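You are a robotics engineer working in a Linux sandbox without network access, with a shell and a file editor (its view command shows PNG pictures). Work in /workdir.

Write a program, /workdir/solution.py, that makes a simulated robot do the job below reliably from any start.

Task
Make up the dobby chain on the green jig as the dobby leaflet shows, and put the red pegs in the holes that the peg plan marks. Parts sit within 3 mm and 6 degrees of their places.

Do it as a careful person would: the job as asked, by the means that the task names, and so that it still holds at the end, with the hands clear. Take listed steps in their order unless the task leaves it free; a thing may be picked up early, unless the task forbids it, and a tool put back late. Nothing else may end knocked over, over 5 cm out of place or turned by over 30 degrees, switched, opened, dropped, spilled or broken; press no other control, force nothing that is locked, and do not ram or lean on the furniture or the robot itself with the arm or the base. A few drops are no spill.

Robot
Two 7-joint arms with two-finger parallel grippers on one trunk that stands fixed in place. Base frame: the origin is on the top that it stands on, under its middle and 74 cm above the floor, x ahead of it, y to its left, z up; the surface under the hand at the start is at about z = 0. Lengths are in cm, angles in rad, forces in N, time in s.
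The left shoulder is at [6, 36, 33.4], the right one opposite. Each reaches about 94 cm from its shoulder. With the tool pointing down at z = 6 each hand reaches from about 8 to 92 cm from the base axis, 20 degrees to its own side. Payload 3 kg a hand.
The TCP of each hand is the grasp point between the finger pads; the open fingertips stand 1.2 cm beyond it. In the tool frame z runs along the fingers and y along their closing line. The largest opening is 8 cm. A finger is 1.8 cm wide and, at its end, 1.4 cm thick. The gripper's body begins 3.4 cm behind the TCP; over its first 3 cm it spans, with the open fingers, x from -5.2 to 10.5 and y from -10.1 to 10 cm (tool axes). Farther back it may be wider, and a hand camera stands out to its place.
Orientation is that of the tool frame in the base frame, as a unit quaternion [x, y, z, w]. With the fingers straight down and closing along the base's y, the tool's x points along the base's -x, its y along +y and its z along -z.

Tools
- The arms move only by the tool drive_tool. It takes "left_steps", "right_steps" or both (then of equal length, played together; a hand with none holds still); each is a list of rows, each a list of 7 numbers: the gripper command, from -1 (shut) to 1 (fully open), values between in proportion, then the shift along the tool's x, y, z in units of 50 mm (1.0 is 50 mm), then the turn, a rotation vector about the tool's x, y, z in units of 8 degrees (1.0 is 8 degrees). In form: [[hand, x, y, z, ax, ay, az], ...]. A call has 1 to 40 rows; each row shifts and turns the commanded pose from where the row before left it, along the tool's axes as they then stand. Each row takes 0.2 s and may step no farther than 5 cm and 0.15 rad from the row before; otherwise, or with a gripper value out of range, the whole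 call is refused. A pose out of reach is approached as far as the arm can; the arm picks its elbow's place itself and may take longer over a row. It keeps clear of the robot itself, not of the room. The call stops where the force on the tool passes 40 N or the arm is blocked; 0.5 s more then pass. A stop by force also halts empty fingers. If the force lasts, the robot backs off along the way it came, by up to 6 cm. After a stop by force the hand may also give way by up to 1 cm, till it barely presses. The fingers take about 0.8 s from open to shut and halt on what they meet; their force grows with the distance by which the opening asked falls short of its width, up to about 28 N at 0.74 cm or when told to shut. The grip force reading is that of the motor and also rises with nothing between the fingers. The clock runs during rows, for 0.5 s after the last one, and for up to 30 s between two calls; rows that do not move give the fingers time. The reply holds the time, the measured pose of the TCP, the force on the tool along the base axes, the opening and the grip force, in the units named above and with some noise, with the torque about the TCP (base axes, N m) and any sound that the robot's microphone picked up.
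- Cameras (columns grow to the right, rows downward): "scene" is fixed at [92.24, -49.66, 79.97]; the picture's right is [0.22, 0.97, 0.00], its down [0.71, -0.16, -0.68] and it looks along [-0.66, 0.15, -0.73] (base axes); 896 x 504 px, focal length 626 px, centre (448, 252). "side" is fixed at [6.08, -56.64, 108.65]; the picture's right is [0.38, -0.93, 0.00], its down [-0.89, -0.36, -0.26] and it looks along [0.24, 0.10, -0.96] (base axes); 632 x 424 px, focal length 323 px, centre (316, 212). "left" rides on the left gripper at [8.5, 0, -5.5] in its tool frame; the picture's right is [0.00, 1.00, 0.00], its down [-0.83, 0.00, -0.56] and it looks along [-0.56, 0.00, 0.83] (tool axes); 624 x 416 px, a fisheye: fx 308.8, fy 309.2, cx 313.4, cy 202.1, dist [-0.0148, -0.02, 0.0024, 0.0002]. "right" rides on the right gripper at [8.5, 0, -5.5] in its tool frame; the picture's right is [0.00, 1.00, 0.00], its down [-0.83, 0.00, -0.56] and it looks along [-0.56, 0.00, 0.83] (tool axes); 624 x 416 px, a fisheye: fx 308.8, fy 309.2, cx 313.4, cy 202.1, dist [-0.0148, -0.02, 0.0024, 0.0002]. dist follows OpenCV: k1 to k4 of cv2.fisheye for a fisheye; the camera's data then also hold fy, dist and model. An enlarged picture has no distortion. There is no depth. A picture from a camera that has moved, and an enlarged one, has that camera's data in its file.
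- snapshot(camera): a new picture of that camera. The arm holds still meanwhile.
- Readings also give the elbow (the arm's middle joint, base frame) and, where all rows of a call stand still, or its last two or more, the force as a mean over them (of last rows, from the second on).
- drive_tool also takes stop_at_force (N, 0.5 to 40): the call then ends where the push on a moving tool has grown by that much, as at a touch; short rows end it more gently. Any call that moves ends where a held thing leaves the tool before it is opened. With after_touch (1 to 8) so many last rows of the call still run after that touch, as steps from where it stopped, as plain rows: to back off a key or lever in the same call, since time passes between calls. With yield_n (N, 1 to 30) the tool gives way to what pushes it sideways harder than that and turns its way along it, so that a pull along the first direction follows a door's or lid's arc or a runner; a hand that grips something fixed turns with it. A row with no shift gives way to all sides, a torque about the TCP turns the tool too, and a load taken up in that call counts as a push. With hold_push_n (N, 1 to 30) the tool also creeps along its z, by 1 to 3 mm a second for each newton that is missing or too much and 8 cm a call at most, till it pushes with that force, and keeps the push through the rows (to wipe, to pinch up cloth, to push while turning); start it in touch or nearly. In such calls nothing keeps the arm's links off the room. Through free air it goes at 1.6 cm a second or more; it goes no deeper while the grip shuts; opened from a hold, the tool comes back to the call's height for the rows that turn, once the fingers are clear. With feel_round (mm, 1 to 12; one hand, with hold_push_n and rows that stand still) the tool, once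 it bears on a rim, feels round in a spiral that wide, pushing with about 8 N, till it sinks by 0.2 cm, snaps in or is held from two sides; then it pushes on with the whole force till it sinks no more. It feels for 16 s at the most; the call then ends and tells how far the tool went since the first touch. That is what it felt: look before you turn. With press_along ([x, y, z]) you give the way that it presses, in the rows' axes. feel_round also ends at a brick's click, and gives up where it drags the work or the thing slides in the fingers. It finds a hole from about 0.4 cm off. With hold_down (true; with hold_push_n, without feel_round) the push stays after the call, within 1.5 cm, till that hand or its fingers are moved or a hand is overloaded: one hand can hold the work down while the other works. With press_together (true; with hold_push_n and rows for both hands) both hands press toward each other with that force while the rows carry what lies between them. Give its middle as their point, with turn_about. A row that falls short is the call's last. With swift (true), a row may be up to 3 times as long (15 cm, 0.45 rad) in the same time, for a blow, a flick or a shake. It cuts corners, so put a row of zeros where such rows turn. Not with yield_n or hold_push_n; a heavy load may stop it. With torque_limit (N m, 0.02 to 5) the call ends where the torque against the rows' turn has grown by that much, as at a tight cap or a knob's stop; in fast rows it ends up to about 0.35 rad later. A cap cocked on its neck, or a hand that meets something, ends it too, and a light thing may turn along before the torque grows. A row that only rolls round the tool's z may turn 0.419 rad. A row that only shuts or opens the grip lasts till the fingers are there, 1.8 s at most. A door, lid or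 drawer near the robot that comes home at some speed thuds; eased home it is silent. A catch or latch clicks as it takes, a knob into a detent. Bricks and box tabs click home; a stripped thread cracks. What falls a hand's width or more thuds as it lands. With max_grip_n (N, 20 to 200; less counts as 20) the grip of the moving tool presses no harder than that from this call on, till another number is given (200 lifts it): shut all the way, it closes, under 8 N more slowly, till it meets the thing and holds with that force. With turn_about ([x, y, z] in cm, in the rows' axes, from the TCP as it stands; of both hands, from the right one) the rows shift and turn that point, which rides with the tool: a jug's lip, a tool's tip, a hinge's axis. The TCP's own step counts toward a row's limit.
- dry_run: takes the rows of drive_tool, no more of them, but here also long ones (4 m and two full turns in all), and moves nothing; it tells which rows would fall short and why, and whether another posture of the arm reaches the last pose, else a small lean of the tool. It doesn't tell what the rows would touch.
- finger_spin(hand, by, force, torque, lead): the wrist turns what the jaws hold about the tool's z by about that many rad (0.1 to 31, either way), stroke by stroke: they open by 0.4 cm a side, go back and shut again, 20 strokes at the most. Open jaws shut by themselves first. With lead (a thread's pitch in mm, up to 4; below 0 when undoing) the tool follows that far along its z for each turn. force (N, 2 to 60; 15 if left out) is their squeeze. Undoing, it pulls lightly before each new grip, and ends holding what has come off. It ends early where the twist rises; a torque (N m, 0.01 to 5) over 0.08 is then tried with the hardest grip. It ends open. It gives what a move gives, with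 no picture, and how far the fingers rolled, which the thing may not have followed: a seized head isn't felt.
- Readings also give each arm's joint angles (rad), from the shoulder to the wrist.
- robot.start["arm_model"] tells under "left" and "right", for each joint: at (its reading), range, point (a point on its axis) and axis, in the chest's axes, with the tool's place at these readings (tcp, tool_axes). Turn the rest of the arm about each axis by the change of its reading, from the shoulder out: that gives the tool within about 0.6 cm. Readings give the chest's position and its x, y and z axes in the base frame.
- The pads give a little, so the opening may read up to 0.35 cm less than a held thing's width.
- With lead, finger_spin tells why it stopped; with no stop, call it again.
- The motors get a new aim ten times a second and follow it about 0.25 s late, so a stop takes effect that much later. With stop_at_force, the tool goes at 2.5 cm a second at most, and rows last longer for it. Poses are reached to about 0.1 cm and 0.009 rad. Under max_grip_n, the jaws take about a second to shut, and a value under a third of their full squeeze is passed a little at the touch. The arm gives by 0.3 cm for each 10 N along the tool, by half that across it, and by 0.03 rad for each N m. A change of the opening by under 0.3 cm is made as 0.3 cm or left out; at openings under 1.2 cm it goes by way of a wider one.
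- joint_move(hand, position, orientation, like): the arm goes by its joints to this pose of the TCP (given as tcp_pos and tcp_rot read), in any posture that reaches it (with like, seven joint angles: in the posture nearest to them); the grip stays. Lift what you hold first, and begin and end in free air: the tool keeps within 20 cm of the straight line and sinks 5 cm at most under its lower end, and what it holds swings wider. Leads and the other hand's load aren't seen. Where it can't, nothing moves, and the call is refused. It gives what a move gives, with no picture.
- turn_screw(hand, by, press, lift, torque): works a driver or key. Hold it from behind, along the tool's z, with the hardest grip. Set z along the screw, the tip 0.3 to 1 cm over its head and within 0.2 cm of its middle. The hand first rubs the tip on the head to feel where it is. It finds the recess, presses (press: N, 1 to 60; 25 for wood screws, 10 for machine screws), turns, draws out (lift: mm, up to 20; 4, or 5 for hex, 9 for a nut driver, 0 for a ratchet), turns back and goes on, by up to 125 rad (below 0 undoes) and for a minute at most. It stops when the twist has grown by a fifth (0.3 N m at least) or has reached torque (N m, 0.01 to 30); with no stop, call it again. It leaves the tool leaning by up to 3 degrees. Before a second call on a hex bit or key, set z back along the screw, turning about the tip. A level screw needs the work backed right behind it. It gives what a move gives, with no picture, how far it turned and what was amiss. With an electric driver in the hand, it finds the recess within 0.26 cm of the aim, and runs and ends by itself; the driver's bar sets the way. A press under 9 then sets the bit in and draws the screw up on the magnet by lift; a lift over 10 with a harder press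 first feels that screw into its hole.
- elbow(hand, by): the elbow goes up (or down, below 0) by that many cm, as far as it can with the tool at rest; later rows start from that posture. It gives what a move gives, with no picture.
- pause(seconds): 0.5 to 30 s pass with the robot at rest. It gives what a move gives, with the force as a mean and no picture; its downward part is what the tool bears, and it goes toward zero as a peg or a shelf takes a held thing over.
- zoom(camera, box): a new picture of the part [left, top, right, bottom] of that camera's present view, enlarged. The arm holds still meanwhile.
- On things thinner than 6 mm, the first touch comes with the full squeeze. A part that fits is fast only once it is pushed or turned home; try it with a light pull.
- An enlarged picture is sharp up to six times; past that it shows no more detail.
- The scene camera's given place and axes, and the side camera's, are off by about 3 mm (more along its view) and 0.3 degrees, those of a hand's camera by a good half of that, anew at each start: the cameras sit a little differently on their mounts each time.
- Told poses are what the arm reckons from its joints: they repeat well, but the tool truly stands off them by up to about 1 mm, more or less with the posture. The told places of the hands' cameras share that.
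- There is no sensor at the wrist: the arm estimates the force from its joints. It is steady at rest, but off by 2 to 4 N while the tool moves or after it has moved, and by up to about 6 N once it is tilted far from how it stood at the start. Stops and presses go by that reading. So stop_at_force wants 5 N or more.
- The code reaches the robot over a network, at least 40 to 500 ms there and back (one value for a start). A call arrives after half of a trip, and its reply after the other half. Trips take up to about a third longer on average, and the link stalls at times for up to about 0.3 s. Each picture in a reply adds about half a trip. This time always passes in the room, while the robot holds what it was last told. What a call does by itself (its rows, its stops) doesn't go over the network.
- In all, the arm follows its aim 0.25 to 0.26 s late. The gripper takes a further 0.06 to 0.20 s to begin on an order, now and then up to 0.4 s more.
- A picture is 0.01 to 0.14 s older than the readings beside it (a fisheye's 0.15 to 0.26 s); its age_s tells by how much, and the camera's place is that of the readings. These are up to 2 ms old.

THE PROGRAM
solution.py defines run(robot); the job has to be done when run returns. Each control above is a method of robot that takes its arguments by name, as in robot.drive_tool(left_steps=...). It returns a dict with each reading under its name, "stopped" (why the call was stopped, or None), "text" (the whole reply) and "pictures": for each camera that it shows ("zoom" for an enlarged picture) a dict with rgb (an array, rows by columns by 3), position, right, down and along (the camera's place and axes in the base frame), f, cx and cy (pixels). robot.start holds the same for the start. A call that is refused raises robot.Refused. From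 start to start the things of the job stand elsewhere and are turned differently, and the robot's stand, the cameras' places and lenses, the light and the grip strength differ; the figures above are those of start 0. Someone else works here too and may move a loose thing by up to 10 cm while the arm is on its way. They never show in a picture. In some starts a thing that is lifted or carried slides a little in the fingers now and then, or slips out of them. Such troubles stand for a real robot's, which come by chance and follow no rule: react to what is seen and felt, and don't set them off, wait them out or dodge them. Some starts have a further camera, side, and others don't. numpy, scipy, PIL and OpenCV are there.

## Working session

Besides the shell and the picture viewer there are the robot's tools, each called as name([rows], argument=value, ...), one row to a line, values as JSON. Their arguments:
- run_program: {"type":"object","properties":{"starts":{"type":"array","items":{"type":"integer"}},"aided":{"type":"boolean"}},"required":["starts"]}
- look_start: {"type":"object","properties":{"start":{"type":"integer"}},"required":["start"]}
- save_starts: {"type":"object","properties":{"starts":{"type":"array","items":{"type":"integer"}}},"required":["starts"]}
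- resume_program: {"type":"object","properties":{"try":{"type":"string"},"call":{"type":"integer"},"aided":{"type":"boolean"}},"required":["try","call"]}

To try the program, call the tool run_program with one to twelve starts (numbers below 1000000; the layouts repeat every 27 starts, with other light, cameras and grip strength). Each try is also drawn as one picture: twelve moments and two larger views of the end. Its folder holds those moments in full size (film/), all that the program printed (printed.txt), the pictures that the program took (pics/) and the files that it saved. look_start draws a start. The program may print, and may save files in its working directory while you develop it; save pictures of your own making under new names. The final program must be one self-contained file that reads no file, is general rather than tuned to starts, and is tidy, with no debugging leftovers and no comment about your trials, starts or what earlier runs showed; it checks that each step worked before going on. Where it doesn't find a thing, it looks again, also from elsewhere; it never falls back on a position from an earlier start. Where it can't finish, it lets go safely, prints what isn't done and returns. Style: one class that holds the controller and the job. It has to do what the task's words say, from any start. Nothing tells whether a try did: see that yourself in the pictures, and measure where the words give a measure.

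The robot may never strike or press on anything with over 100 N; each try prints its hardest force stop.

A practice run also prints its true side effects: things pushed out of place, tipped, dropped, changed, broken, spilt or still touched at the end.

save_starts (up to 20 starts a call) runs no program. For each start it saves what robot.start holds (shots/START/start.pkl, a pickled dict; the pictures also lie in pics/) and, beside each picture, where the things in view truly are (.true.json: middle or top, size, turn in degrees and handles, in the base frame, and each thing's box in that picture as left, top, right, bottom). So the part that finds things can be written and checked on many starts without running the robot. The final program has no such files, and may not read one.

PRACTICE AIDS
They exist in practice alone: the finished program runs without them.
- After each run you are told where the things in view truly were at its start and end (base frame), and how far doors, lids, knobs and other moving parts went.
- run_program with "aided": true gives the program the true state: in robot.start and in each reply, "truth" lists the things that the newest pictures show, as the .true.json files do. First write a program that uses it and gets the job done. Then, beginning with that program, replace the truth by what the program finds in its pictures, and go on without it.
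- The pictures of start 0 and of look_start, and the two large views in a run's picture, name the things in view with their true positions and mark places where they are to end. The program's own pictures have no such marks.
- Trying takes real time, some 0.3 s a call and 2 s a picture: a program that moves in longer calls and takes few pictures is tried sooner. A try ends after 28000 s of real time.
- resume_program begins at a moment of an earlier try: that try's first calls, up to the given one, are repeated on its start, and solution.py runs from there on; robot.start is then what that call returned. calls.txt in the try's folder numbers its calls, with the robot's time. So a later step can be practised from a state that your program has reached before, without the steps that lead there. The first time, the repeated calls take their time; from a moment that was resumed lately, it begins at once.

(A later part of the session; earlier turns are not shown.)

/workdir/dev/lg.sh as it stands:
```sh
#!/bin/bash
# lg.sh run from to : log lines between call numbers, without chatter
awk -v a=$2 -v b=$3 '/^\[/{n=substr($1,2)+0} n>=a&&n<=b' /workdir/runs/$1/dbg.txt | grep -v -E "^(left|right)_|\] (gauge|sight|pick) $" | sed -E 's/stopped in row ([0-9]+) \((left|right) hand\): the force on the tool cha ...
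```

```bash
cd /workdir && dev/lg.sh 036_start2041 296 308 200; echo; dev/lg.sh 036_start2044 200 212 200; echo; dev/lg.sh 036_start2049 152 163 200; echo; dev/lg.sh 036_start2050 310 338 200; echo;  dev/lg.sh 036_start2050 566 578 200
```

```text
[296] drive right 1 [ 37.81 -42.62 11.66] w 7.95 F [-0.5 0.6 -0.3] t 480.8 
[298] fit link q0.51 n89 moved [-0.12 0.01 -0.01] [0. 0. 0.09] | err [-0. -0.05 0.06] tyaw -89.0 ttilt 0
[298] insert done 0.7s True
[298] next_pick link
[298] next_pick done 1.8s [ 13.2 -63.64 1.1 ] z[0. 0. 1.] yaw63.5 right w1.15 pitch15 gap1.00 tool [ 13.17 -63.71 2.87] z[ 0.12 0.23 -0.97] yaw63.5
[298] pick right w1.15 pitch15 gap1.00 tool [ 13.17 -63.71 2.87] z[ 0.12 0.23 -0.97] yaw63.5
[299] joint right 0 [ 13.15 -63.75 11.6 ] w 7.95 F [ 0.3 0.1 -0.5] t 487.0 
[301] fit link q0.60 n91 moved [-0.02 -0.03 0. ] [ 0. 0. -0.04] | err [-0.02 0.03 0. ] tyaw -27.0 ttilt 0
[302] drive right 1 [ 13.16 -63.75 11.57] w 2.42 F [ 0.4 0.1 -0.7] t 489.8 
[303] drive right 2 [ 13.13 -63.7 6.65] w 2.42 F [ 1. -1.1 -1.2] t 490.9 
[304] drive right 10 {'stop_at_force': 8} [ 13.14 -63.77 2.92] w 2.42 F [-0.6 0.3 -0.6] t 493.6 
[305] drive right 1 [ 13.15 -63.76 2.92] w 0.0 F [-0.6 0.2 -0.5] t 494.8 
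[306] drive right 1 [ 13.15 -63.76 2.91] w 1.8 F [-0.5 0.3 -0.4] t 496.1 
[306] !! pick the right hand closed on 0.0 cm instead of a link
[307] drive right 3 [ 13.15 -63.71 6.75] w 1.8 F [-0.6 0.7 -1.7] t 497.4 
[308] drive right 4 [ 13.18 -63.78 11.53] w 1.8 F [-1.2 1. -1.4] t 498.9 
[308] survey 

[200] joint left 0 [33.81 64.89 28.4 ] w 7.99 F [ 0.6 -0.5 -0.9] t 323.8 
[201] joint left 0 [ 9.07 79.22 36.94] w 7.99 F [ 0.8 -0.1 -1.4] t 325.8 
[202] joint right 0 [ 52.12 -66.35 62.71] w 7.99 F [-0.7 1.1 0.6] t 329.1 
[203] joint right 0 [ 55.74 -21.94 91.91] w 7.99 F [2.6 1.2 0.7] t 331.3 
[204] joint right 0 [56.38 13.39 52.18] w 7.99 F [ 1.1 -0.8 1.2] t 333.6 
[205] joint right 0 [26.56 24.2 11.51] w 7.99 F [ 0.8 -0.1 0.3] t 335.8 
[207] fit lag q0.77 n164 moved [0.05 0.02 0. ] [ 0. 0. -0.18] | err [ 0.08 -0.03 0. ] tyaw 7.0 ttilt 0
[208] drive right 1 [26.49 24.23 11.51] w 3.86 F [ 1.8 1. -0.5] t 339.0 
[209] drive right 3 [26.63 24.32 6.05] w 3.86 F [0.8 0.6 0.3] t 340.1 
[210] drive right 10 {'stop_at_force': 8} [26.53 24.34 3.03] w 3.86 F [-0.7 1.4 1.2] t 342.8 TOUCH r10
[210] !! pick the right hand was stopped on its way
[211] drive right 2 [26.6 24.27 6.04] w 3.86 F [2.4 1.7 1.4] t 343.7 
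[212] drive right 4 [26.41 24.22 11.52] w 3.86 F [ 0.3 0.5 -2. ] t 345.1 
[212] survey 

[152] joint right 0 [ 9.04 -79.17 36.94] w 8.01 F [-1.1 -0.6 -1.4] t 282.7 
[153] joint left 0 [31.68 58.95 21.8 ] w 8.01 F [-0.7 1. 1. ] t 285.3 
[154] joint left 0 [29.62 43.75 11.78] w 8.01 F [-0.5 -0.1 0.8] t 287.0 
[156] fit lag q0.74 n183 moved [-0.02 -0.02 0. ] [ 0. 0. -0.14] | err [-0.03 -0.02 0. ] tyaw -6.0 ttilt 0
[157] drive left 1 [29.6 43.74 11.76] w 3.92 F [-0.4 0. 0.6] t 290.0 
[158] drive left 3 [29.51 43.8 6.32] w 3.92 F [ 0.3 -0.4 1.4] t 291.3 
[159] drive left 10 {'stop_at_force': 8} [29.51 43.8 2.52] w 3.92 F [-1.8 -1.8 1.9] t 294.0 
[160] drive left 1 [29.5 43.79 2.52] w 0.0 F [-1.7 -1.8 1.8] t 295.4 
[161] drive left 1 [29.5 43.79 2.51] w 3.19 F [-1.7 -1.8 1.8] t 296.7 
[161] !! pick the left hand closed on 0.0 cm instead of a lag
[162] drive left 3 [29.52 43.75 6.28] w 3.19 F [-0.7 -1.5 -1.6] t 298.0 
[163] drive left 4 [29.65 43.64 11.83] w 3.19 F [-1.8 -1. -2. ] t 299.5 
[163] survey 

[310] joint left 0 [ 24.7 -16.86 18.17] w 3.88 F [-2.2 1.4 -0.7] t 505.1 
[311] joint left 0 [37.68 -5.02 11.71] w 3.88 F [-1.4 0.8 0.8] t 506.9 
[313] fit link q0.32 n115 moved [ 0.03 -0.18 0.05] [-0.43 -0.32 0.56] | err [ 0.29 1.3 -0.17] tyaw 86.0 ttilt 23
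[313] gauge done 0.0s tool in part [-0.36 -2.07 1.89] z[ 0.06 0.61 -0.79] yaw-94.1
[313] fit top q0.63 n167 moved [-0. 0.23 0.04] [0. 0. 0.42] 
[313] fit top q0.54 n169 moved [-0.04 0.32 0.05] [0. 0. 0.45] 
[313] sight done 0.2s target-place [0.05 0.28 0.05] held-target [-0.04 -0.49 6.38]
[314] drive left 2 [37.75 -4.61 9.15] w 3.88 F [-1.6 1.2 0.7] t 509.7 
[315] drive left 4 {'stop_at_force': 10} [37.78 -4.59 7.29] w 3.88 F [-1.7 1.5 1.4] t 511.2 
[317] fit link q0.28 n110 moved [-0.03 -0.19 0. ] [ 0.33 -0.06 0.56] | err [ 0.28 1.1 -0.19] tyaw 86.0 ttilt 23
[317] fit link q0.27 n110 moved [-0.06 -0.35 0.01] [ 0.88 -0.22 0.28] | err [ 0.24 0.94 -0.18] tyaw 86.0 ttilt 23
[317] fit link q0.19 n133 moved [ 0.02 0.24 -0.12] [12.26 2.5 0.23] 
[317] fit link q0.31 n140 moved [-0.22 -1.46 -0.36] [ 2.41 1.12 -4.21] | err [0.1 0.2 0.1] tyaw 86.0 ttilt 23
[317] fit link q0.26 n151 moved [-0.2 -0.64 0.36] [ 2.17 -1.81 0.15] | err [ 0.08 0.09 -0.32] tyaw 86.0 ttilt 23
[317] fit link q0.26 n155 moved [-0.11 0.14 0.66] [27.49 -3. 2.17] | err [ 0.11 0.01 -0.31] tyaw 86.0 ttilt 23
[317] fit link q0.27 n152 moved [-0.02 0.01 -0. ] [-0.1 0.04 -0.86] | err [ 0.06 0.1 -0.32] tyaw 86.0 ttilt 23
[317] fit link q0.29 n114 moved [-0.04 -0.37 -0.01] [-2.58 -0.42 -1.8 ] | err [0.26 0.93 1.09] tyaw 86.0 ttilt 23
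[317] fit link q0.26 n151 moved [-0. -0.13 0.01] [ 0.59 -0.33 -3.69] | err [0.06 0.36 0.93] tyaw 86.0 ttilt 23
[317] gauge done 0.3s tool in part [-0.34 -1.86 1.9 ] z[ 0.06 0.61 -0.79] yaw-94.7
[317] fit top q0.34 n47 moved [0.02 0.14 0.11] [0. 0. 0.22] 
[317] fit top q0.36 n37 moved [-0.08 0.13 0.14] [0. 0. 0.3] 
[317] sight done 0.4s target-place [-0.03 0.13 0.14] held-target [ 0.12 -0.04 1.87]
[318] drive left 3 {'stop_at_force': 8} [37.57 -4.46 6.91] w 3.88 F [-0.6 1.2 1.2] t 514.4 
[319] drive left 9 {'stop_at_force': 8} [37.56 -4.53 6.31] w 3.88 F [-1.7 2. 1. ] t 516.2 TOUCH r6
[320] drive left 4 {'feel_round': 4} [37.78 -5.11 4.9 ] w 3.88 F [-2.4 1.8 3.7] t 532.0 stopped in row 4 (left hand): it sank and bears again, or is held from two sides; the commanded pose is now the 
[321] drive left 1 [37.78 -5.11 4.89] w 4.48 F [-2.4 1.9 3. ] t 533.1 
[322] drive left 3 [37.75 -5.13 8.71] w 4.48 F [-1.5 1.6 1.5] t 534.4 
[323] drive left 3 [37.63 -5.05 11.7 ] w 4.48 F [-1.2 1.6 -0.2] t 535.8 
[324] drive left 1 [37.64 -5.06 11.68] w 7.98 F [-1.3 1.6 -0.2] t 537.0 
[326] fit link q0.04 n140 moved [0.18 0.07 0.12] [ 0. 0. -0.2] 
[326] inspect link [37.98 -2.79 3.4 ] z[0. 0. 1.] yaw-0.3
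[327] joint left 0 [37.51 -3.46 14.61] w 7.98 F [-2. 1.3 0. ] t 541.6 
[328] joint left 0 [40.51 -4.61 21.47] w 7.98 F [-1.7 -0.9 -0.6] t 544.6 
[329] joint left 0 [41.93 -2.8 16.08] w 7.98 F [-2.4 -1.4 0.5] t 546.6 
[332] joint left 0 [38.74 0.41 16.24] w 7.98 F [-1.4 -1.3 -2.4] t 549.8 
[335] joint left 0 [38.75 -5.97 16.28] w 7.98 F [-1.7 -2.2 0.4] t 553.1 
[337] fit link q0.10 n331 moved [ 0.37 -0.58 0.04] [0. 0. 0.43] 
[337] fit link q0.16 n322 moved [ 0.6 -0.05 -0.92] [0.1 3.5 0.73] 
[337] fit link q0.22 n279 moved [ 0.18 0.35 -1.26] [32.9 -1.78 0.62] 
[337] fit link q0.17 n347 moved [ 0.61 0. -0.63] [42.24 0.68 0.13] 
[337] fit link q0.15 n332 moved [-0.21 -0.04 -0.99] [ 0.63 23.51 0.31] 
[337] fit link q0.15 n222 moved [-0.19 -0.07 -0.7 ] [ 1.31 -3.14 2.76] 
[337] inspect done 1.1s [37.98 -2.79 3.4 ] z[0. 0. 1.] yaw-0.3 UNSURE GONE 
[337] !! insert a link does not sit in its place
[337] survey 
[338] joint left 0 [34.83 5.43 24.71] w 7.98 F [-2. -1.5 0.6] t 558.5 

[566] joint right 0 [17.72 15.66 13.46] w 7.96 F [3.9 1. 0. ] t 984.2 
[568] fit link q0.51 n405 moved [-0.16 -0.09 -0.07] [ 0. 0. -1.47] | err [ 0.2 -0.03 -0.08] tyaw 178.0 ttilt 90
[568] fit link q0.28 n326 moved [ 0.23 0.21 -0.07] [ 0. 0. -2.11] | err [0.99 0.07 0.43] tyaw 178.0 ttilt 90
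[568] fit link q0.29 n331 moved [0.04 0.13 0.2 ] [ 0. 0. -2.18] | err [ 1. -0.01 0.7 ] tyaw 178.0 ttilt 90
[568] fit link q0.50 n405 moved [-0.11 0.12 -0.07] [ 0. -0. -2.1] | err [ 0.2 -0.02 -0.08] tyaw 178.0 ttilt 90
[568] fit link q0.42 n404 moved [-0.11 0.02 -0.03] [ 0. 0. -2.18] | err [ 1.49 -0.13 -0.04] tyaw 178.0 ttilt 90
[568] fit link q0.51 n405 moved [ 0. -0.01 0.01] [ 2.41 -0.59 0.15] | err [ 0.2 -0.05 -0.07] tyaw 178.0 ttilt 90
[568] fit link q0.51 n405 moved [ 0. -0.02 0.01] [ 2.44 -0.59 0.13] | err [ 0.2 -0.05 -0.07] tyaw 178.0 ttilt 90
[568] fit link q0.27 n433 moved [ 0.59 0.14 -0.25] [ 0.48 -43.3 -0.43] | err [1.58 0.21 0.17] tyaw 178.0 ttilt 90
[568] fit link q0.43 n402 moved [0.01 0.06 0.03] [ 3.04 -1.37 0.27] | err [ 1.5 -0.07 -0.01] tyaw 178.0 ttilt 90
[568] fit link q0.33 n428 moved [ 0.03 -0.1 -1.1 ] [ 4.15 -0.14 1.42] | err [ 1.03 -0.11 -0.4 ] tyaw 178.0 ttilt 90
[568] fit link q0.51 n407 moved [-0.23 -0. 0.52] [ 4.45 49.1 1.46] | err [ 0.2 -0.05 -0.06] tyaw 178.0 ttilt 90
[568] fit link q0.51 n402 moved [-0.23 -0. -0.49] [ 0.8 -50.99 -1.02] | err [ 0.21 -0.05 -0.07] tyaw 178.0 ttilt 90
[568] fit link q0.51 n405 moved [ 0. -0.01 0.01] [ 2.47 -1.14 25.11] | err [ 0.2 -0.05 -0.07] tyaw 178.0 ttilt 90
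[568] fit link q0.50 n405 moved [ 0. -0.01 0.02] [ 2.71 -0.04 -24.86] | err [ 0.2 -0.05 -0.06] tyaw 178.0 ttilt 90
[568] fit link q0.51 n407 moved [-0.23 -0.01 0.52] [ 4.45 49.09 1.43] | err [ 0.2 -0.04 -0.06] tyaw 178.0 ttilt 90
[568] fit link q0.52 n402 moved [-0.08 0.01 -0.65] [ 1.69 -66.62 -2.15] | err [ 0.36 -0.02 -0.23] tyaw 178.0 ttilt 90
[568] fit link q0.51 n405 moved [ 0. -0.02 0.01] [ 2.47 -1.18 25.07] | err [ 0.2 -0.05 -0.07] tyaw 178.0 ttilt 90
[568] fit link q0.51 n405 moved [ 0. -0.02 0.01] [ 2.73 -0.03 -24.88] | err [ 0.2 -0.04 -0.06] tyaw 178.0 ttilt 90
[568] inspect done 3.0s [16.8 18.77 0.59] z[ 1. -0.04 0. ] yaw87.9 sure | err [ 0.2 -0.03 -0.01] tyaw 178.0 ttilt 90
[568] rest done 25.6s 
[568] next_pick link
[568] next_pick done 5.3s [16.8 18.77 0.59] z[ 1. -0.04 0. ] yaw87.9 right w4.0 pitch105 gap0.86 tool [16.92 18.76 1.55] z[ 0.26 -0.01 -0.97] yaw177.9
[568] pick right w4.0 pitch105 gap0.86 tool [16.92 18.76 1.55] z[ 0.26 -0.01 -0.97] yaw177.9
[569] joint right 0 [16.96 18.74 10.33] w 7.96 F [1.3 0.7 1.2] t 996.4 
[571] fit link q0.30 n159 moved [0.02 0. 0. ] [-0. 0. -0.08] | err [ 0.22 -0.03 -0.01] tyaw 178.0 ttilt 90
[572] drive right 1 [16.93 18.74 10.34] w 5.16 F [1.6 0.9 1.1] t 999.3 
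[573] drive right 2 [16.93 18.83 5.33] w 5.16 F [ 1.8 -0.5 -0.2] t 1000.4 
[574] drive right 10 {'stop_at_force': 8} [16.89 18.72 1.48] w 5.16 F [-0.5 0.6 -0.9] t 1003.1 
[575] drive right 1 [16.88 18.73 1.49] w 0.0 F [-0.4 0.5 -0.9] t 1004.4 
[576] drive right 1 [16.88 18.73 1.48] w 4.56 F [-0.6 0.4 -1.2] t 1005.9 
[576] !! pick the right hand closed on 0.0 cm instead of a link
[577] drive right 3 [17.02 18.73 5.39] w 4.56 F [ 1.1 0.6 -0.5] t 1007.2 
[578] drive right 4 [16.91 18.71 10.31] w 4.56 F [ 1.7 -0.8 -0.7] t 1008.7 
[578] survey 
```

```bash
cd /workdir && cat src/10_head.py src/20_robot.py; sed -n 45,200p src/60_motion.py
```

```text
"""Make up the dobby chain on the green jig and peg it as the peg plan shows.

Lengths are in cm and poses are 4x4 matrices in the base frame.
"""
from itertools import product
from types import SimpleNamespace as Record

import cv2
import numpy as np
from scipy import ndimage
from scipy.spatial import ConvexHull
from scipy.spatial.distance import cdist
from scipy.spatial.transform import Rotation


# ---------------------------------------------------------------- geometry

X, Y, Z = np.eye(3)


def shift(x=0.0, y=0.0, z=0.0):
    pose = np.eye(4)
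    pose[:3, 3] = x, y, z
    return pose


def turn(axis, degrees):
    i, j = {"x": (1, 2), "y": (2, 0), "z": (0, 1)}[axis]
    pose = np.eye(4)
    pose[i, i] = pose[j, j] = np.cos(np.radians(degrees))
    pose[j, i] = np.sin(np.radians(degrees))
    pose[i, j] = -pose[j, i]
    return pose


def inverse(pose):
    return np.linalg.inv(pose)


def yaw_of(pose):
    return np.degrees(np.arctan2(pose[1, 0], pose[0, 0]))


def carry(pose, points):
    """Points of a frame, or of a stack of frames, in the parent frame."""
    return np.asarray(points) @ np.swapaxes(pose[..., :3, :3], -1, -2) + pose[..., None, :3, 3]


def unit(vectors):
    return vectors / np.maximum(np.linalg.norm(vectors, axis=-1, keepdims=True), 1e-9)


def difference(start, goal):
    """Shift and rotation vector, in base axes, from one pose to another."""
    spin = goal[..., :3, :3] @ np.swapaxes(start[..., :3, :3], -1, -2)
    return goal[..., :3, 3] - start[..., :3, 3], Rotation.from_matrix(spin).as_rotvec()


def between(start, goal, count):
    """Evenly spaced poses from start to goal, both included."""
    way, spin = difference(start, goal)
    share = np.linspace(0, 1, count)[:, None]
    poses = np.tile(start, (count, 1, 1))
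    poses[:, :3, 3] += share * way
    poses[:, :3, :3] = Rotation.from_rotvec(share * spin).as_matrix() @ start[:3, :3]
    return poses


def lattice(*axes):
    return np.array(list(product(*axes)), float)


def box(pose, half, rounding=0.0):
    return Record(pose=pose, half=np.array(half, float) - rounding, rounding=rounding)


def block(xs, ys, zs, rounding=0.0):
    """A box along the axes, given by its limits."""
    limits = np.array([xs, ys, zs], float)
    return box(shift(*limits.mean(1)), np.ptp(limits, axis=1) / 2, rounding)


def moved(pose, boxes):
    return [Record(pose=pose @ b.pose, half=b.half, rounding=b.rounding) for b in boxes]


def box_distance(points, boxes, reach=np.inf):
    """Signed distance of each point to the nearest box; boxes beyond reach may be left out."""
    flat = points.reshape(-1, 3)
    low, high = flat.min(0, initial=np.inf), flat.max(0, initial=-np.inf)
    nearest = np.full(len(flat), 1e3)
    for b in boxes:
        axes, centre = b.pose[:3, :3], b.pose[:3, 3]
        extent = np.abs(axes) @ b.half + b.rounding + reach
        if np.all(centre + extent > low) and np.all(centre - extent < high):
            over = np.abs((flat - centre) @ axes) - b.half
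            outside = np.maximum(over, 0)
            distance = np.sqrt(np.einsum("ij,ij->i", outside, outside))
            inside = distance == 0
            distance[inside] = over[inside].max(1)
            np.minimum(nearest, distance - b.rounding, out=nearest)
    return nearest.reshape(points.shape[:-1])


def clearance(poses, balls, boxes):
    """For each pose of a body made of balls (x, y, z, radius), its least distance to the boxes."""
    return (box_distance(carry(poses, balls[..., :3]), boxes, 8.0) - balls[..., 3]).min(-1)


def balls_at(points, radius):
    return np.c_[points, np.full(len(points), radius)]


# ---------------------------------------------------------------- the robot

HANDS = ("right", "left")
OTHER = {"right": "left", "left": "right"}
MIRROR = {"right": np.eye(4), "left": np.diag([1.0, -1, 1, 1])}
DOWN = np.diag([-1.0, 1, -1, 1])
ARM_BASE = shift(6, -36, 0.1)
# Modified Denavit-Hartenberg rows (a, d, alpha) of the right arm; the left is its mirror image.
DH = ((0, 33.3, 0), (0, 0, -90), (0, 31.6, 90), (8.25, 0, 90), (-8.25, 38.4, -90), (0, 0, 90),
      (8.8, 0, 90))
JOINT_FRAMES = [turn("x", alpha) @ shift(a, 0, d) for a, d, alpha in DH]
JOINT_SIGN = np.array([1, 1, 1, -1, 1, -1, 1.0])
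JOINT_ZERO = np.array([0, 0, 0, 0, 0, np.pi, 0])
JOINT_RANGE = np.array([[-2.862, -1.727, -2.862, 0.105, -2.862, -0.575, -3.647],
                        [2.862, 1.727, 2.862, 3.036, 2.862, 3.124, 2.076]])
FLANGE_TO_TOOL = shift(z=20.7) @ turn("z", 180)
PARKED = np.array([-1.5, -0.4, 0, 2.4, 0, 1.1, -1.5])
CAMERA_TILT = 34.2
CAMERA_MOUNT = shift(8.5, 0, -5.5) @ turn("y", -CAMERA_TILT) @ turn("z", 90)
FINGER_TIP = 1.2
PADS_TO_TOOL = shift(z=0.9 - FINGER_TIP)

# The arm's links as balls: link, centre in that link's frame, radius.
ARM_BALLS = np.array([
    (0, 0, 0, 3, 7.3), (0, 0, 0, 9, 6.2), (0, -6, 0, 4, 8.0), (0, -12, 0, 3, 7.0),
    (1, 0, 0, -17, 5.7), (1, 0, -1, -12, 5.7), (1, 0, -4, -6, 5.3), (1, 0, -7.5, 0, 5.7),
    (1, 0, -3, 0, 5.7), (2, 0, 0, 3, 5.7), (2, 0, 0, 7.5, 5.7), (2, 0, -6, 4, 5.3),
    (2, 0, -12, 1, 5.7), (2, 0, -17, 0, 5.7), (3, 0, 0, -10, 5.7), (3, 2, 1, -6, 5.5),
    (3, 8.25, 6, 0, 5.5), (3, 8.25, 2, 0, 5.5), (3, 5, 4, -3, 5.3), (4, 0, 0, 2, 5.5),
    (4, 0, 0, 6, 5.5), (4, -4, 3, 4, 5.3), (4, -8.25, 9.5, 0, 5.7), (4, -7, 6, 1, 5.5),
    (5, 0, 0, -22, 5.7), (5, 0, 3, -18, 5.0), (5, 0, 7, -14, 3.8), (5, 0, 8.5, -10, 3.5),
    (5, 0, 9, -6, 3.8), (5, 0, 8, 0, 5.0), (5, 0, 5, 0, 5.0), (6, 0, 0, 1, 4.8),
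    (6, 4.5, 0, 1, 5.0), (6, 8.8, 4, 0, 5.2), (6, 8.8, -1, 0, 4.6)])
ARM_LINK, ARM_RADIUS = ARM_BALLS[:, 0].astype(int), ARM_BALLS[:, 4]
SHOULDER = (ARM_LINK == 1) & (ARM_BALLS[:, 3] > -10)
# The gripper's body, wrist and camera in the tool frame.
PALM_BALLS = np.vstack([
    balls_at(lattice((-1, 1), np.linspace(-9.2, 9.2, 15), (-4.4,)), 1.05),
    balls_at(lattice((0,), np.linspace(-8.2, 8.2, 9), (-6.5, -9.5)), 2.25),
    balls_at(lattice((-4.4,), (-0.8, 0.8), (-5.3, -7.5)), 1.0),
    [(0, 0, -13, 4.6), (0, 0, -17, 4.6), (0, 6, -13.5, 3.2), (0, -6, -13.5, 3.2),
     (9.3, 0, -6.6, 2.4), (6.3, 0, -8, 1.3), (3.5, 0, -9.3, 1.6)]])
# Points all over one finger, which thickens toward its root.
FINGER_BALLS = np.array([
    (x, depth * np.interp(z, (-3.4, -2.4, -1.3, -0.6), (2.65, 2.3, 1.6, 1.45)), z, 0)
    for x, depth, z in lattice((-0.9, -0.3, 0.3, 0.9), (0, 0.5, 1), np.linspace(FINGER_TIP, -3.4, 8))])
# The whole hand in few balls, for long moves.
COARSE_HAND = np.vstack([
    balls_at(lattice((0,), (-7.5, -2.5, 2.5, 7.5), (-6.3, -11.5)), 3.7),
    balls_at(lattice((0,), (-4.5, 0, 4.5), (-1.0,)), 2.6),
    [(0, 0, -16, 4.8), (9.3, 0, -6.6, 2.4), (5, 0, -8.6, 2.0), (-3.8, 0, -6.4, 2.6)]])
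# The table, the camera mast between the arms and the arms' own feet.
FIXTURES = [
    block((-60, 130), (-200, 200), (-30, 0)),
    *(box(turn("z", yaw), (5.2, 2.2, 5.5)) for yaw in range(0, 180, 45)),
    block((-3, 3), (-3, 3), (0, 9)), block((-10, 7.5), (-3, 3), (8.8, 12)),
    box(shift(-6.6, 0, 40) @ turn("y", -12.4), (2.6, 2.6, 34), 2.0),
    block((-22, -4), (-10, 10), (60, 80)),
    block((-10, 4.5), (26.3, 45.7), (-1, 2.5)), block((-10, 4.5), (-45.7, -26.3), (-1, 2.5)),
    block((-12, 13.3), (28.7, 43.3), (-8, 12), 7.2), block((-12, 13.3), (-43.3, -28.7), (-8, 12), 7.2)]
REAR_EDGE = -4.0
# Long moves keep over the things on the table and away from the furniture round it.
AIRWAY = [block((-60, 130), (-200, 200), (-30, 6)), block((-90, -26), (-200, 200), (0, 150)),
          block((73, 130), (-200, 200), (0, 150))]


def card_zone(first, last):
    """The space at the back of the table, between two values of y, where cards may lean."""
    return box(shift(45, (first + last) / 2) @ turn("y", 22) @ shift(15, 0, 15), (15, (last - first) / 2, 18))


def neighbours(y):
    """The space that other work may take up on both sides of a jig at this y."""
    return [card_zone(-200, y - 58), card_zone(y + 52, 200),
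            block((-12, 75), (-200, y - 66), (0, 18)), block((-12, 75), (y + 62, 200), (0, 18))]


def spread(opening, fixed, moving):
    """The balls of a hand, given on one side and with the fingers shut, at an opening or at each of several."""
    balls = np.vstack([fixed, moving, moving * (1, -1, 1, 1)])
    sides = np.repeat((0, 0.5, -0.5), (len(fixed), len(moving), len(moving)))
    return balls + np.multiply.outer(opening, np.outer(sides, (0, 1, 0, 0)))


def finger_balls(opening):
    return spread(opening, np.zeros((0, 4)), FINGER_BALLS)


def hand_balls(opening):
    return spread(opening, PALM_BALLS + (0, 0, 0, 0.3), FINGER_BALLS)


def hand_boxes(opening):
    """A hand as boxes in its tool frame, the fingers first."""
    fingers = [block((-0.9, 0.9), sorted((side * opening / 2, side * (opening / 2 + thick))), span)
               for side in (-1, 1) for thick, span in ((1.55, (-1.2, FINGER_TIP)), (2.7, (-3.4, -1.2)))]
    return fingers + [block((-2.2, 2.2), (-10.3, 10.3), (-12, -3.4)), block((-5.4, 0), (-1.8, 1.8), (-8.5, -4.3)),
                      block((2, 11.7), (-2.4, 2.4), (-11, -4.2), 1.5), block((-4.6, 4.6), (-9, 9), (-22, -10), 3)]


def about_z(angles):
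    poses = np.tile(np.eye(4), (len(angles), 1, 1))
    poses[:, 0, 0] = poses[:, 1, 1] = np.cos(angles)
    poses[:, 1, 0] = np.sin(angles)
    poses[:, 0, 1] = -poses[:, 1, 0]
    return poses


def link_frames(hand, postures):
    """Frames of links 0 to 7 and of the tool, for each row of joint readings."""
    angles = np.atleast_2d(postures) * JOINT_SIGN + JOINT_ZERO
    frames = [np.tile(MIRROR[hand] @ ARM_BASE, (len(angles), 1, 1))]
    for joint, fixed in enumerate(JOINT_FRAMES):
        frames.append(frames[-1] @ fixed @ about_z(angles[:, joint]))
    frames.append(frames[-1] @ FLANGE_TO_TOOL @ MIRROR[hand])
    return np.stack(frames, 1)


def arm_points(frames):
    frames = frames[:, ARM_LINK]
    return np.einsum("nbij,bj->nbi", frames[..., :3, :3], ARM_BALLS[:, 1:4]) + frames[..., :3, 3]


def whole_arm(hand, posture, balls=COARSE_HAND):
    """An arm with its hand as balls in the base frame."""
    frames = link_frames(hand, posture)
    points = np.vstack([arm_points(frames)[0], carry(frames[0, 8], balls[:, :3])])
    return np.c_[points, np.r_[ARM_RADIUS, balls[:, 3]]]


def ball_gap(points, radii, balls):
    """For each set of balls in a stack, the least gap to a set of fixed balls."""
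    gaps = cdist(points.reshape(-1, 3), balls[:, :3]) - balls[:, 3]
    return (gaps.min(1).reshape(points.shape[:2]) - radii).min(1)


def limit_margin(postures):
    return np.minimum(postures - JOINT_RANGE[0], JOINT_RANGE[1] - postures).min(-1)


def postures_for(hand, tool, samples=60):
    """Joint readings that give this tool pose, in closed form for sampled wrist rolls."""
    flange = inverse(ARM_BASE) @ MIRROR[hand] @ tool @ MIRROR[hand] @ inverse(FLANGE_TO_TOOL)
    q7 = np.linspace(*JOINT_RANGE[:, 6], samples)
    wrist = flange @ about_z(-q7) @ inverse(JOINT_FRAMES[6])
    shoulder = (inverse(wrist) @ [0, 0, 33.3, 1])[:, :3]
    upper, lower = np.hypot(31.6, 8.25), np.hypot(38.4, 8.25)
    found = []
    with np.errstate(invalid="ignore"):
        elbow = np.arccos((upper ** 2 + lower ** 2 - (shoulder ** 2).sum(1)) / (2 * upper * lower))
        q4 = elbow - np.pi - np.arctan2(8.25, 31.6) - np.arctan2(8.25, 38.4)
        across = 8.25 - 8.25 * np.cos(q4) - 31.6 * np.sin(q4)
        along = 8.25 * np.sin(q4) - 31.6 * np.cos(q4) - 38.4
        swing = np.arccos(along / np.hypot(shoulder[:, 0], shoulder[:, 1]))
        for wrist_side in (1, -1):
            q6 = np.arctan2(shoulder[:, 0], shoulder[:, 1]) + wrist_side * swing
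            sixth = JOINT_FRAMES[5] @ about_z(q6)
            seen = np.einsum("nij,nj->ni", sixth[:, :3, :3], shoulder)
            q5 = np.arctan2(0, across) - np.arctan2(seen[:, 1], seen[:, 0])
            forearm = JOINT_FRAMES[3] @ about_z(q4) @ JOINT_FRAMES[4] @ about_z(q5) @ sixth
            third = wrist[:, :3, :3] @ np.swapaxes(forearm[:, :3, :3], 1, 2)
            for side in (1, -1):
                q1 = np.arctan2(side * third[:, 1, 2], side * third[:, 0, 2])
                q2 = side * np.arccos(np.clip(third[:, 2, 2], -1, 1))
                q3 = np.arctan2(side * third[:, 2, 1], -side * third[:, 2, 0])
                postures = (np.c_[q1, q2, q3, q4, q5, q6, q7] - JOINT_ZERO) * JOINT_SIGN
                postures[:, :6] = (postures[:, :6] + np.pi) % (2 * np.pi) - np.pi
                found.append(postures[limit_margin(postures) > 0.05])
    found = np.concatenate(found)
    found = found[np.argsort(awkwardness(found))]
    if len(found) > 1:
        # With the forearm square to the tool the roll samples skip the upright postures.
        middles = (found[0] + found[1:6]) / 2
        middles = middles[np.abs(middles - found[0]).max(1) < 1.1]
        found = np.vstack([found, follow(hand, middles, tool)])
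    return found[np.isfinite(found[:, 0])]


def follow(hand, postures, tool):
    """Where the least joint motion takes these postures on the way to a nearby tool pose.

    A posture that can't get there comes back as NaN.
    """
    postures = np.array(postures, ndmin=2)
    if not len(postures):
        return postures
    goal = MIRROR[hand] @ tool @ MIRROR[hand]
    for _ in range(30):
        frames = link_frames("right", postures)
        way, spin = difference(frames[:, 8], goal)
        error = np.c_[way, 30 * spin]
        size = np.linalg.norm(error, axis=1, keepdims=True)
        if size.max() < 0.05:
            break
        axes = frames[:, 1:8, :3, 2] * JOINT_SIGN[:, None]
        levers = frames[:, 8:, :3, 3] - frames[:, 1:8, :3, 3]
        rates = np.concatenate([np.cross(axes, levers), 30 * axes], 2)
        step = error * np.minimum(1, 2.5 / np.maximum(size, 1e-9))
        damped = np.swapaxes(rates, 1, 2) @ rates + 2.0 * np.eye(6)
        postures += (rates @ np.linalg.solve(damped, step[..., None]))[..., 0]
    postures[(size[:, 0] > 0.1) | (limit_margin(postures) < 0.04)] = np.nan
    return postures


def column_clearance(tools, opening):
    """Room left between a hand and the arms' upright columns, less what its controller keeps."""
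    palm = np.array([(0, 8, -4.9, 12.7), (8.9, 0.4, -7, 12.3), (-5.9, 1.8, -4.1, 9.6)])
    guards = spread(opening, np.vstack([palm, palm * (1, -1, 1, 1)]), np.array([(0, 0.9, 0.4, 11.6)]))
    x, y, z = np.moveaxis(carry(tools, guards[..., :3]), -1, 0)
    distance = np.linalg.norm([x - ARM_BASE[0, 3], np.abs(y) + ARM_BASE[1, 3], np.maximum(z - 30, 0)], axis=0)
    return (distance - guards[..., 3]).min(-1) - 0.3


def self_clearance(frames, arm, palm):
    """Room left between an arm's far and near links, less what its controller keeps."""
    def gap(points, radii, chosen):
        distance = np.linalg.norm(points[:, :, None] - arm[:, None, chosen], axis=-1)
        return (distance - radii[:, None] - ARM_RADIUS[chosen]).min((1, 2))

    wrist = ARM_LINK >= 5
    low_palm = COARSE_HAND[:, 2] > -10
    return np.min([gap(arm[:, wrist], ARM_RADIUS[wrist], ARM_LINK <= 2) - 2.0,
                   gap(palm, COARSE_HAND[:, 3], SHOULDER | (ARM_LINK == 2)) - 4.0,
                   gap(palm[:, low_palm], COARSE_HAND[low_palm, 3], np.isin(ARM_LINK, (3, 4, 5)))], 0)


def awkwardness(postures):
    """A cost that prefers an upright arm with a straight wrist, away from the joint limits."""
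    q = np.atleast_2d(postures)
    return (0.5 * q[:, 2] ** 2 + 0.3 * q[:, 4] ** 2 + 0.1 * q[:, 0] ** 2 + 0.05 * (q[:, 6] + 0.8) ** 2
            + 12 * np.maximum(0, 0.3 - limit_margin(q)) + 3 * np.maximum(0, 0.8 - q[:, 3])
            + 4 * np.maximum(0, 0.1 - q[:, 5]) + 7 * np.maximum(0, -0.85 - q[:, 1]))


        steps = inverse(poses[:-1]) @ poses[1:]
        turns = Rotation.from_matrix(steps[:, :3, :3]).as_rotvec(degrees=True)
        return np.c_[np.full(count, self.opening[hand] / 4 - 1), steps[:, :3, 3] / 5, turns / 8].tolist()

    def line(self, hand, goal, step=2.5, **guard):
        """Go straight to a pose; tells whether the hand got there."""
        rows = self.rows(hand, goal, step)
        for first in range(0, len(rows), 40):
            if self.call("drive_tool", **{f"{hand}_steps": rows[first:first + 40]}, **guard)["stopped"]:
                break
        way, spin = difference(self.tool(hand), goal)
        return np.linalg.norm(way) < 0.45 and np.linalg.norm(spin) < 0.05

    def set_fingers(self, hand, opening):
        self.opening[hand] = opening
        self.call("drive_tool", **{f"{hand}_steps": [[opening / 4 - 1, 0, 0, 0, 0, 0, 0]]})

    def open_wide(self, hand):
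        if self.opening[hand] < 8:
            self.set_fingers(hand, 8.0)

    # ------------------------------------------------------------ moves through the room

    def room(self, hand, postures, balls, other=None, close=False, opening=8.0):
        """Clearance to spare in each posture; below zero there is too little.

        balls stand for the hand with its load and other for the other arm, parked if left out.
        Close to the work less room will do, and the hand is checked apart.
        """
        frames = link_frames(hand, postures)
        arm = arm_points(frames)
        points = np.concatenate([arm[:, ARM_LINK > 1], carry(frames[:, 8], balls[:, :3])], 1)
        radii = np.r_[ARM_RADIUS[ARM_LINK > 1], balls[:, 3]]
        margin = 0.8 if close and other is not None else 2.3
        other = whole_arm(OTHER[hand], PARKED) if other is None else other
        palm = carry(frames[:, 8], COARSE_HAND[:, :3])
        gaps = box_distance(points, FIXTURES + AIRWAY + self.tall, 12) - radii
        return np.min([gaps[:, :-len(balls)].min(1) - 0.8 if close else gaps.min(1) - 1.5,
                       ball_gap(points, radii, other) - margin,
                       ball_gap(palm, COARSE_HAND[:, 3], other[np.flatnonzero(SHOULDER)]) - 4.3,
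                       column_clearance(frames[:, 8], opening),
                       self_clearance(frames, arm, palm)], 0)

    def bulk(self, hand):
        load = self.load[hand]
        return COARSE_HAND if load is None else laden(load.kind, load)

    def route(self, hand, goal, margin):
        """Postures from here to the goal with clear straight stretches between (RRT-Connect), or None."""
        start, balls = self.posture(hand), self.bulk(hand)
        other = whole_arm(OTHER[hand], self.posture(OTHER[hand]), self.bulk(OTHER[hand]))
        ends = self.room(hand, [start, goal], balls, other)

        def extend(first, second):
            path = np.linspace(first, second, int(np.abs(second - first).max() / 0.04) + 2)
            # Close to its ends a path needs no more room than they have.
            wanted = np.min([np.minimum(margin, spare - 0.3 + 2 * margin * np.abs(path - end).max(1))
                             for spare, end in zip(ends, (start, goal))], 0)
            blocked = np.flatnonzero(self.room(hand, path, balls, other) < wanted)
            return (second, True) if not len(blocked) else (path[max(blocked[0] - 2, 0)], False)

        def grow(tree, aim):
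            branch = min(tree, key=lambda b: np.square(b[-1] - aim).sum())
            reached, arrived = extend(branch[-1], aim)
            tree.append(branch + [reached])
            return arrived

        trees = [[start]], [[goal]]
        for attempt in range(600):
            near, far = trees[::1 if attempt % 2 else -1]
            if attempt:
                aim = start + (goal - start) * self.random.random()
                aim = aim + self.random.normal(0, min(0.15 + attempt / 60, 1.3), 7)
                grow(near, np.clip(aim, JOINT_RANGE[0] + 0.15, JOINT_RANGE[1] - 0.15))
            if grow(far, near[-1][-1]):
                break
        else:
            return None
        path = trees[0][-1] + trees[1][-1][-2::-1]
        if len(path) > 2:
            path = [q for pair in zip(path, path[1:]) for q in np.linspace(*pair, 4)[:-1]] + [goal]
        kept = [0]
        while kept[-1] < len(path) - 1:
            later = range(len(path) - 1, kept[-1] + 1, -1)
            kept.append(next((n for n in later if extend(path[kept[-1]], path[n])[1]), kept[-1] + 1))
        return [path[n] for n in kept[1:]]

    def hop(self, hand, goal, halvings=4):
        """One straight stretch in joint space; tells whether the arm came to lie as asked.

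        The stretch is halved while the tool would swing wide or dip, or the move is refused.
        """
        start = self.posture(hand)
        tools = link_frames(hand, np.linspace(start, goal, 9))[:, 8]
        points, span = tools[:, :3, 3], np.abs(goal - start).max()
        swing = np.linalg.norm(points - np.linspace(points[0], points[-1], 9), axis=1).max()
        dip = points[[0, -1], 2].min() - points[:, 2].min()
        if not (swing < 14 and dip < 3 and span < 2.8 and self.joint_move(hand, tools[-1], goal)):
            if halvings and span > 0.25:
                return all(self.hop(hand, end, halvings - 1) for end in ((start + goal) / 2, goal))
            if span < 0.5:
                self.line(hand, tools[-1])
        astray = np.linalg.norm(whole_arm(hand, self.posture(hand)) - whole_arm(hand, goal), axis=1)
        return astray[np.argmax(ARM_LINK == 3):].max() < 4

    def joint_move(self, hand, tool, posture):
        """Tells whether the robot took the move."""
        try:
            reading = self.call("joint_move", hand=hand, position=tool[:3, 3].tolist(), like=posture.tolist(),
                                orientation=Rotation.from_matrix(tool[:3, :3]).as_quat().tolist())
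        except self.robot.Refused:
            return False
        if reading["stopped"]:
            raise RuntimeError(f"the {hand} arm was stopped on its way")
        return True

    def reach(self, hand, goal, alone=True):
        """Take an arm to a posture and tell whether it got there; unless they work together, the other parks."""
        if alone:
            self.travel(OTHER[hand], PARKED, alone=False)
            self.active = hand
        if np.abs(self.posture(hand) - goal).max() < (0.2 if goal is PARKED else 0.005):
            return True
        for margin in (1.5, 1.0, 2.5, 0.5, 1.5):
            path = self.route(hand, goal, margin)
            if path and all(self.hop(hand, posture) for posture in path):
                return True
        return False

    def travel(self, hand, goal, alone=True):
        if not self.reach(hand, goal, alone):
            raise RuntimeError(f"the {hand} arm did not get where it was sent")

    def free_postures(self, hand, tool, balls, other=None):
        """Postures for this tool pose that a long move may end in, the easiest first."""
        postures = postures_for(hand, tool)
        if len(postures):
            postures = postures[self.room(hand, postures, balls, other) > 0.5]
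        return postures[np.argsort(awkwardness(postures) + 0.15 * np.abs(postures - self.posture(hand)).max(1))]
```

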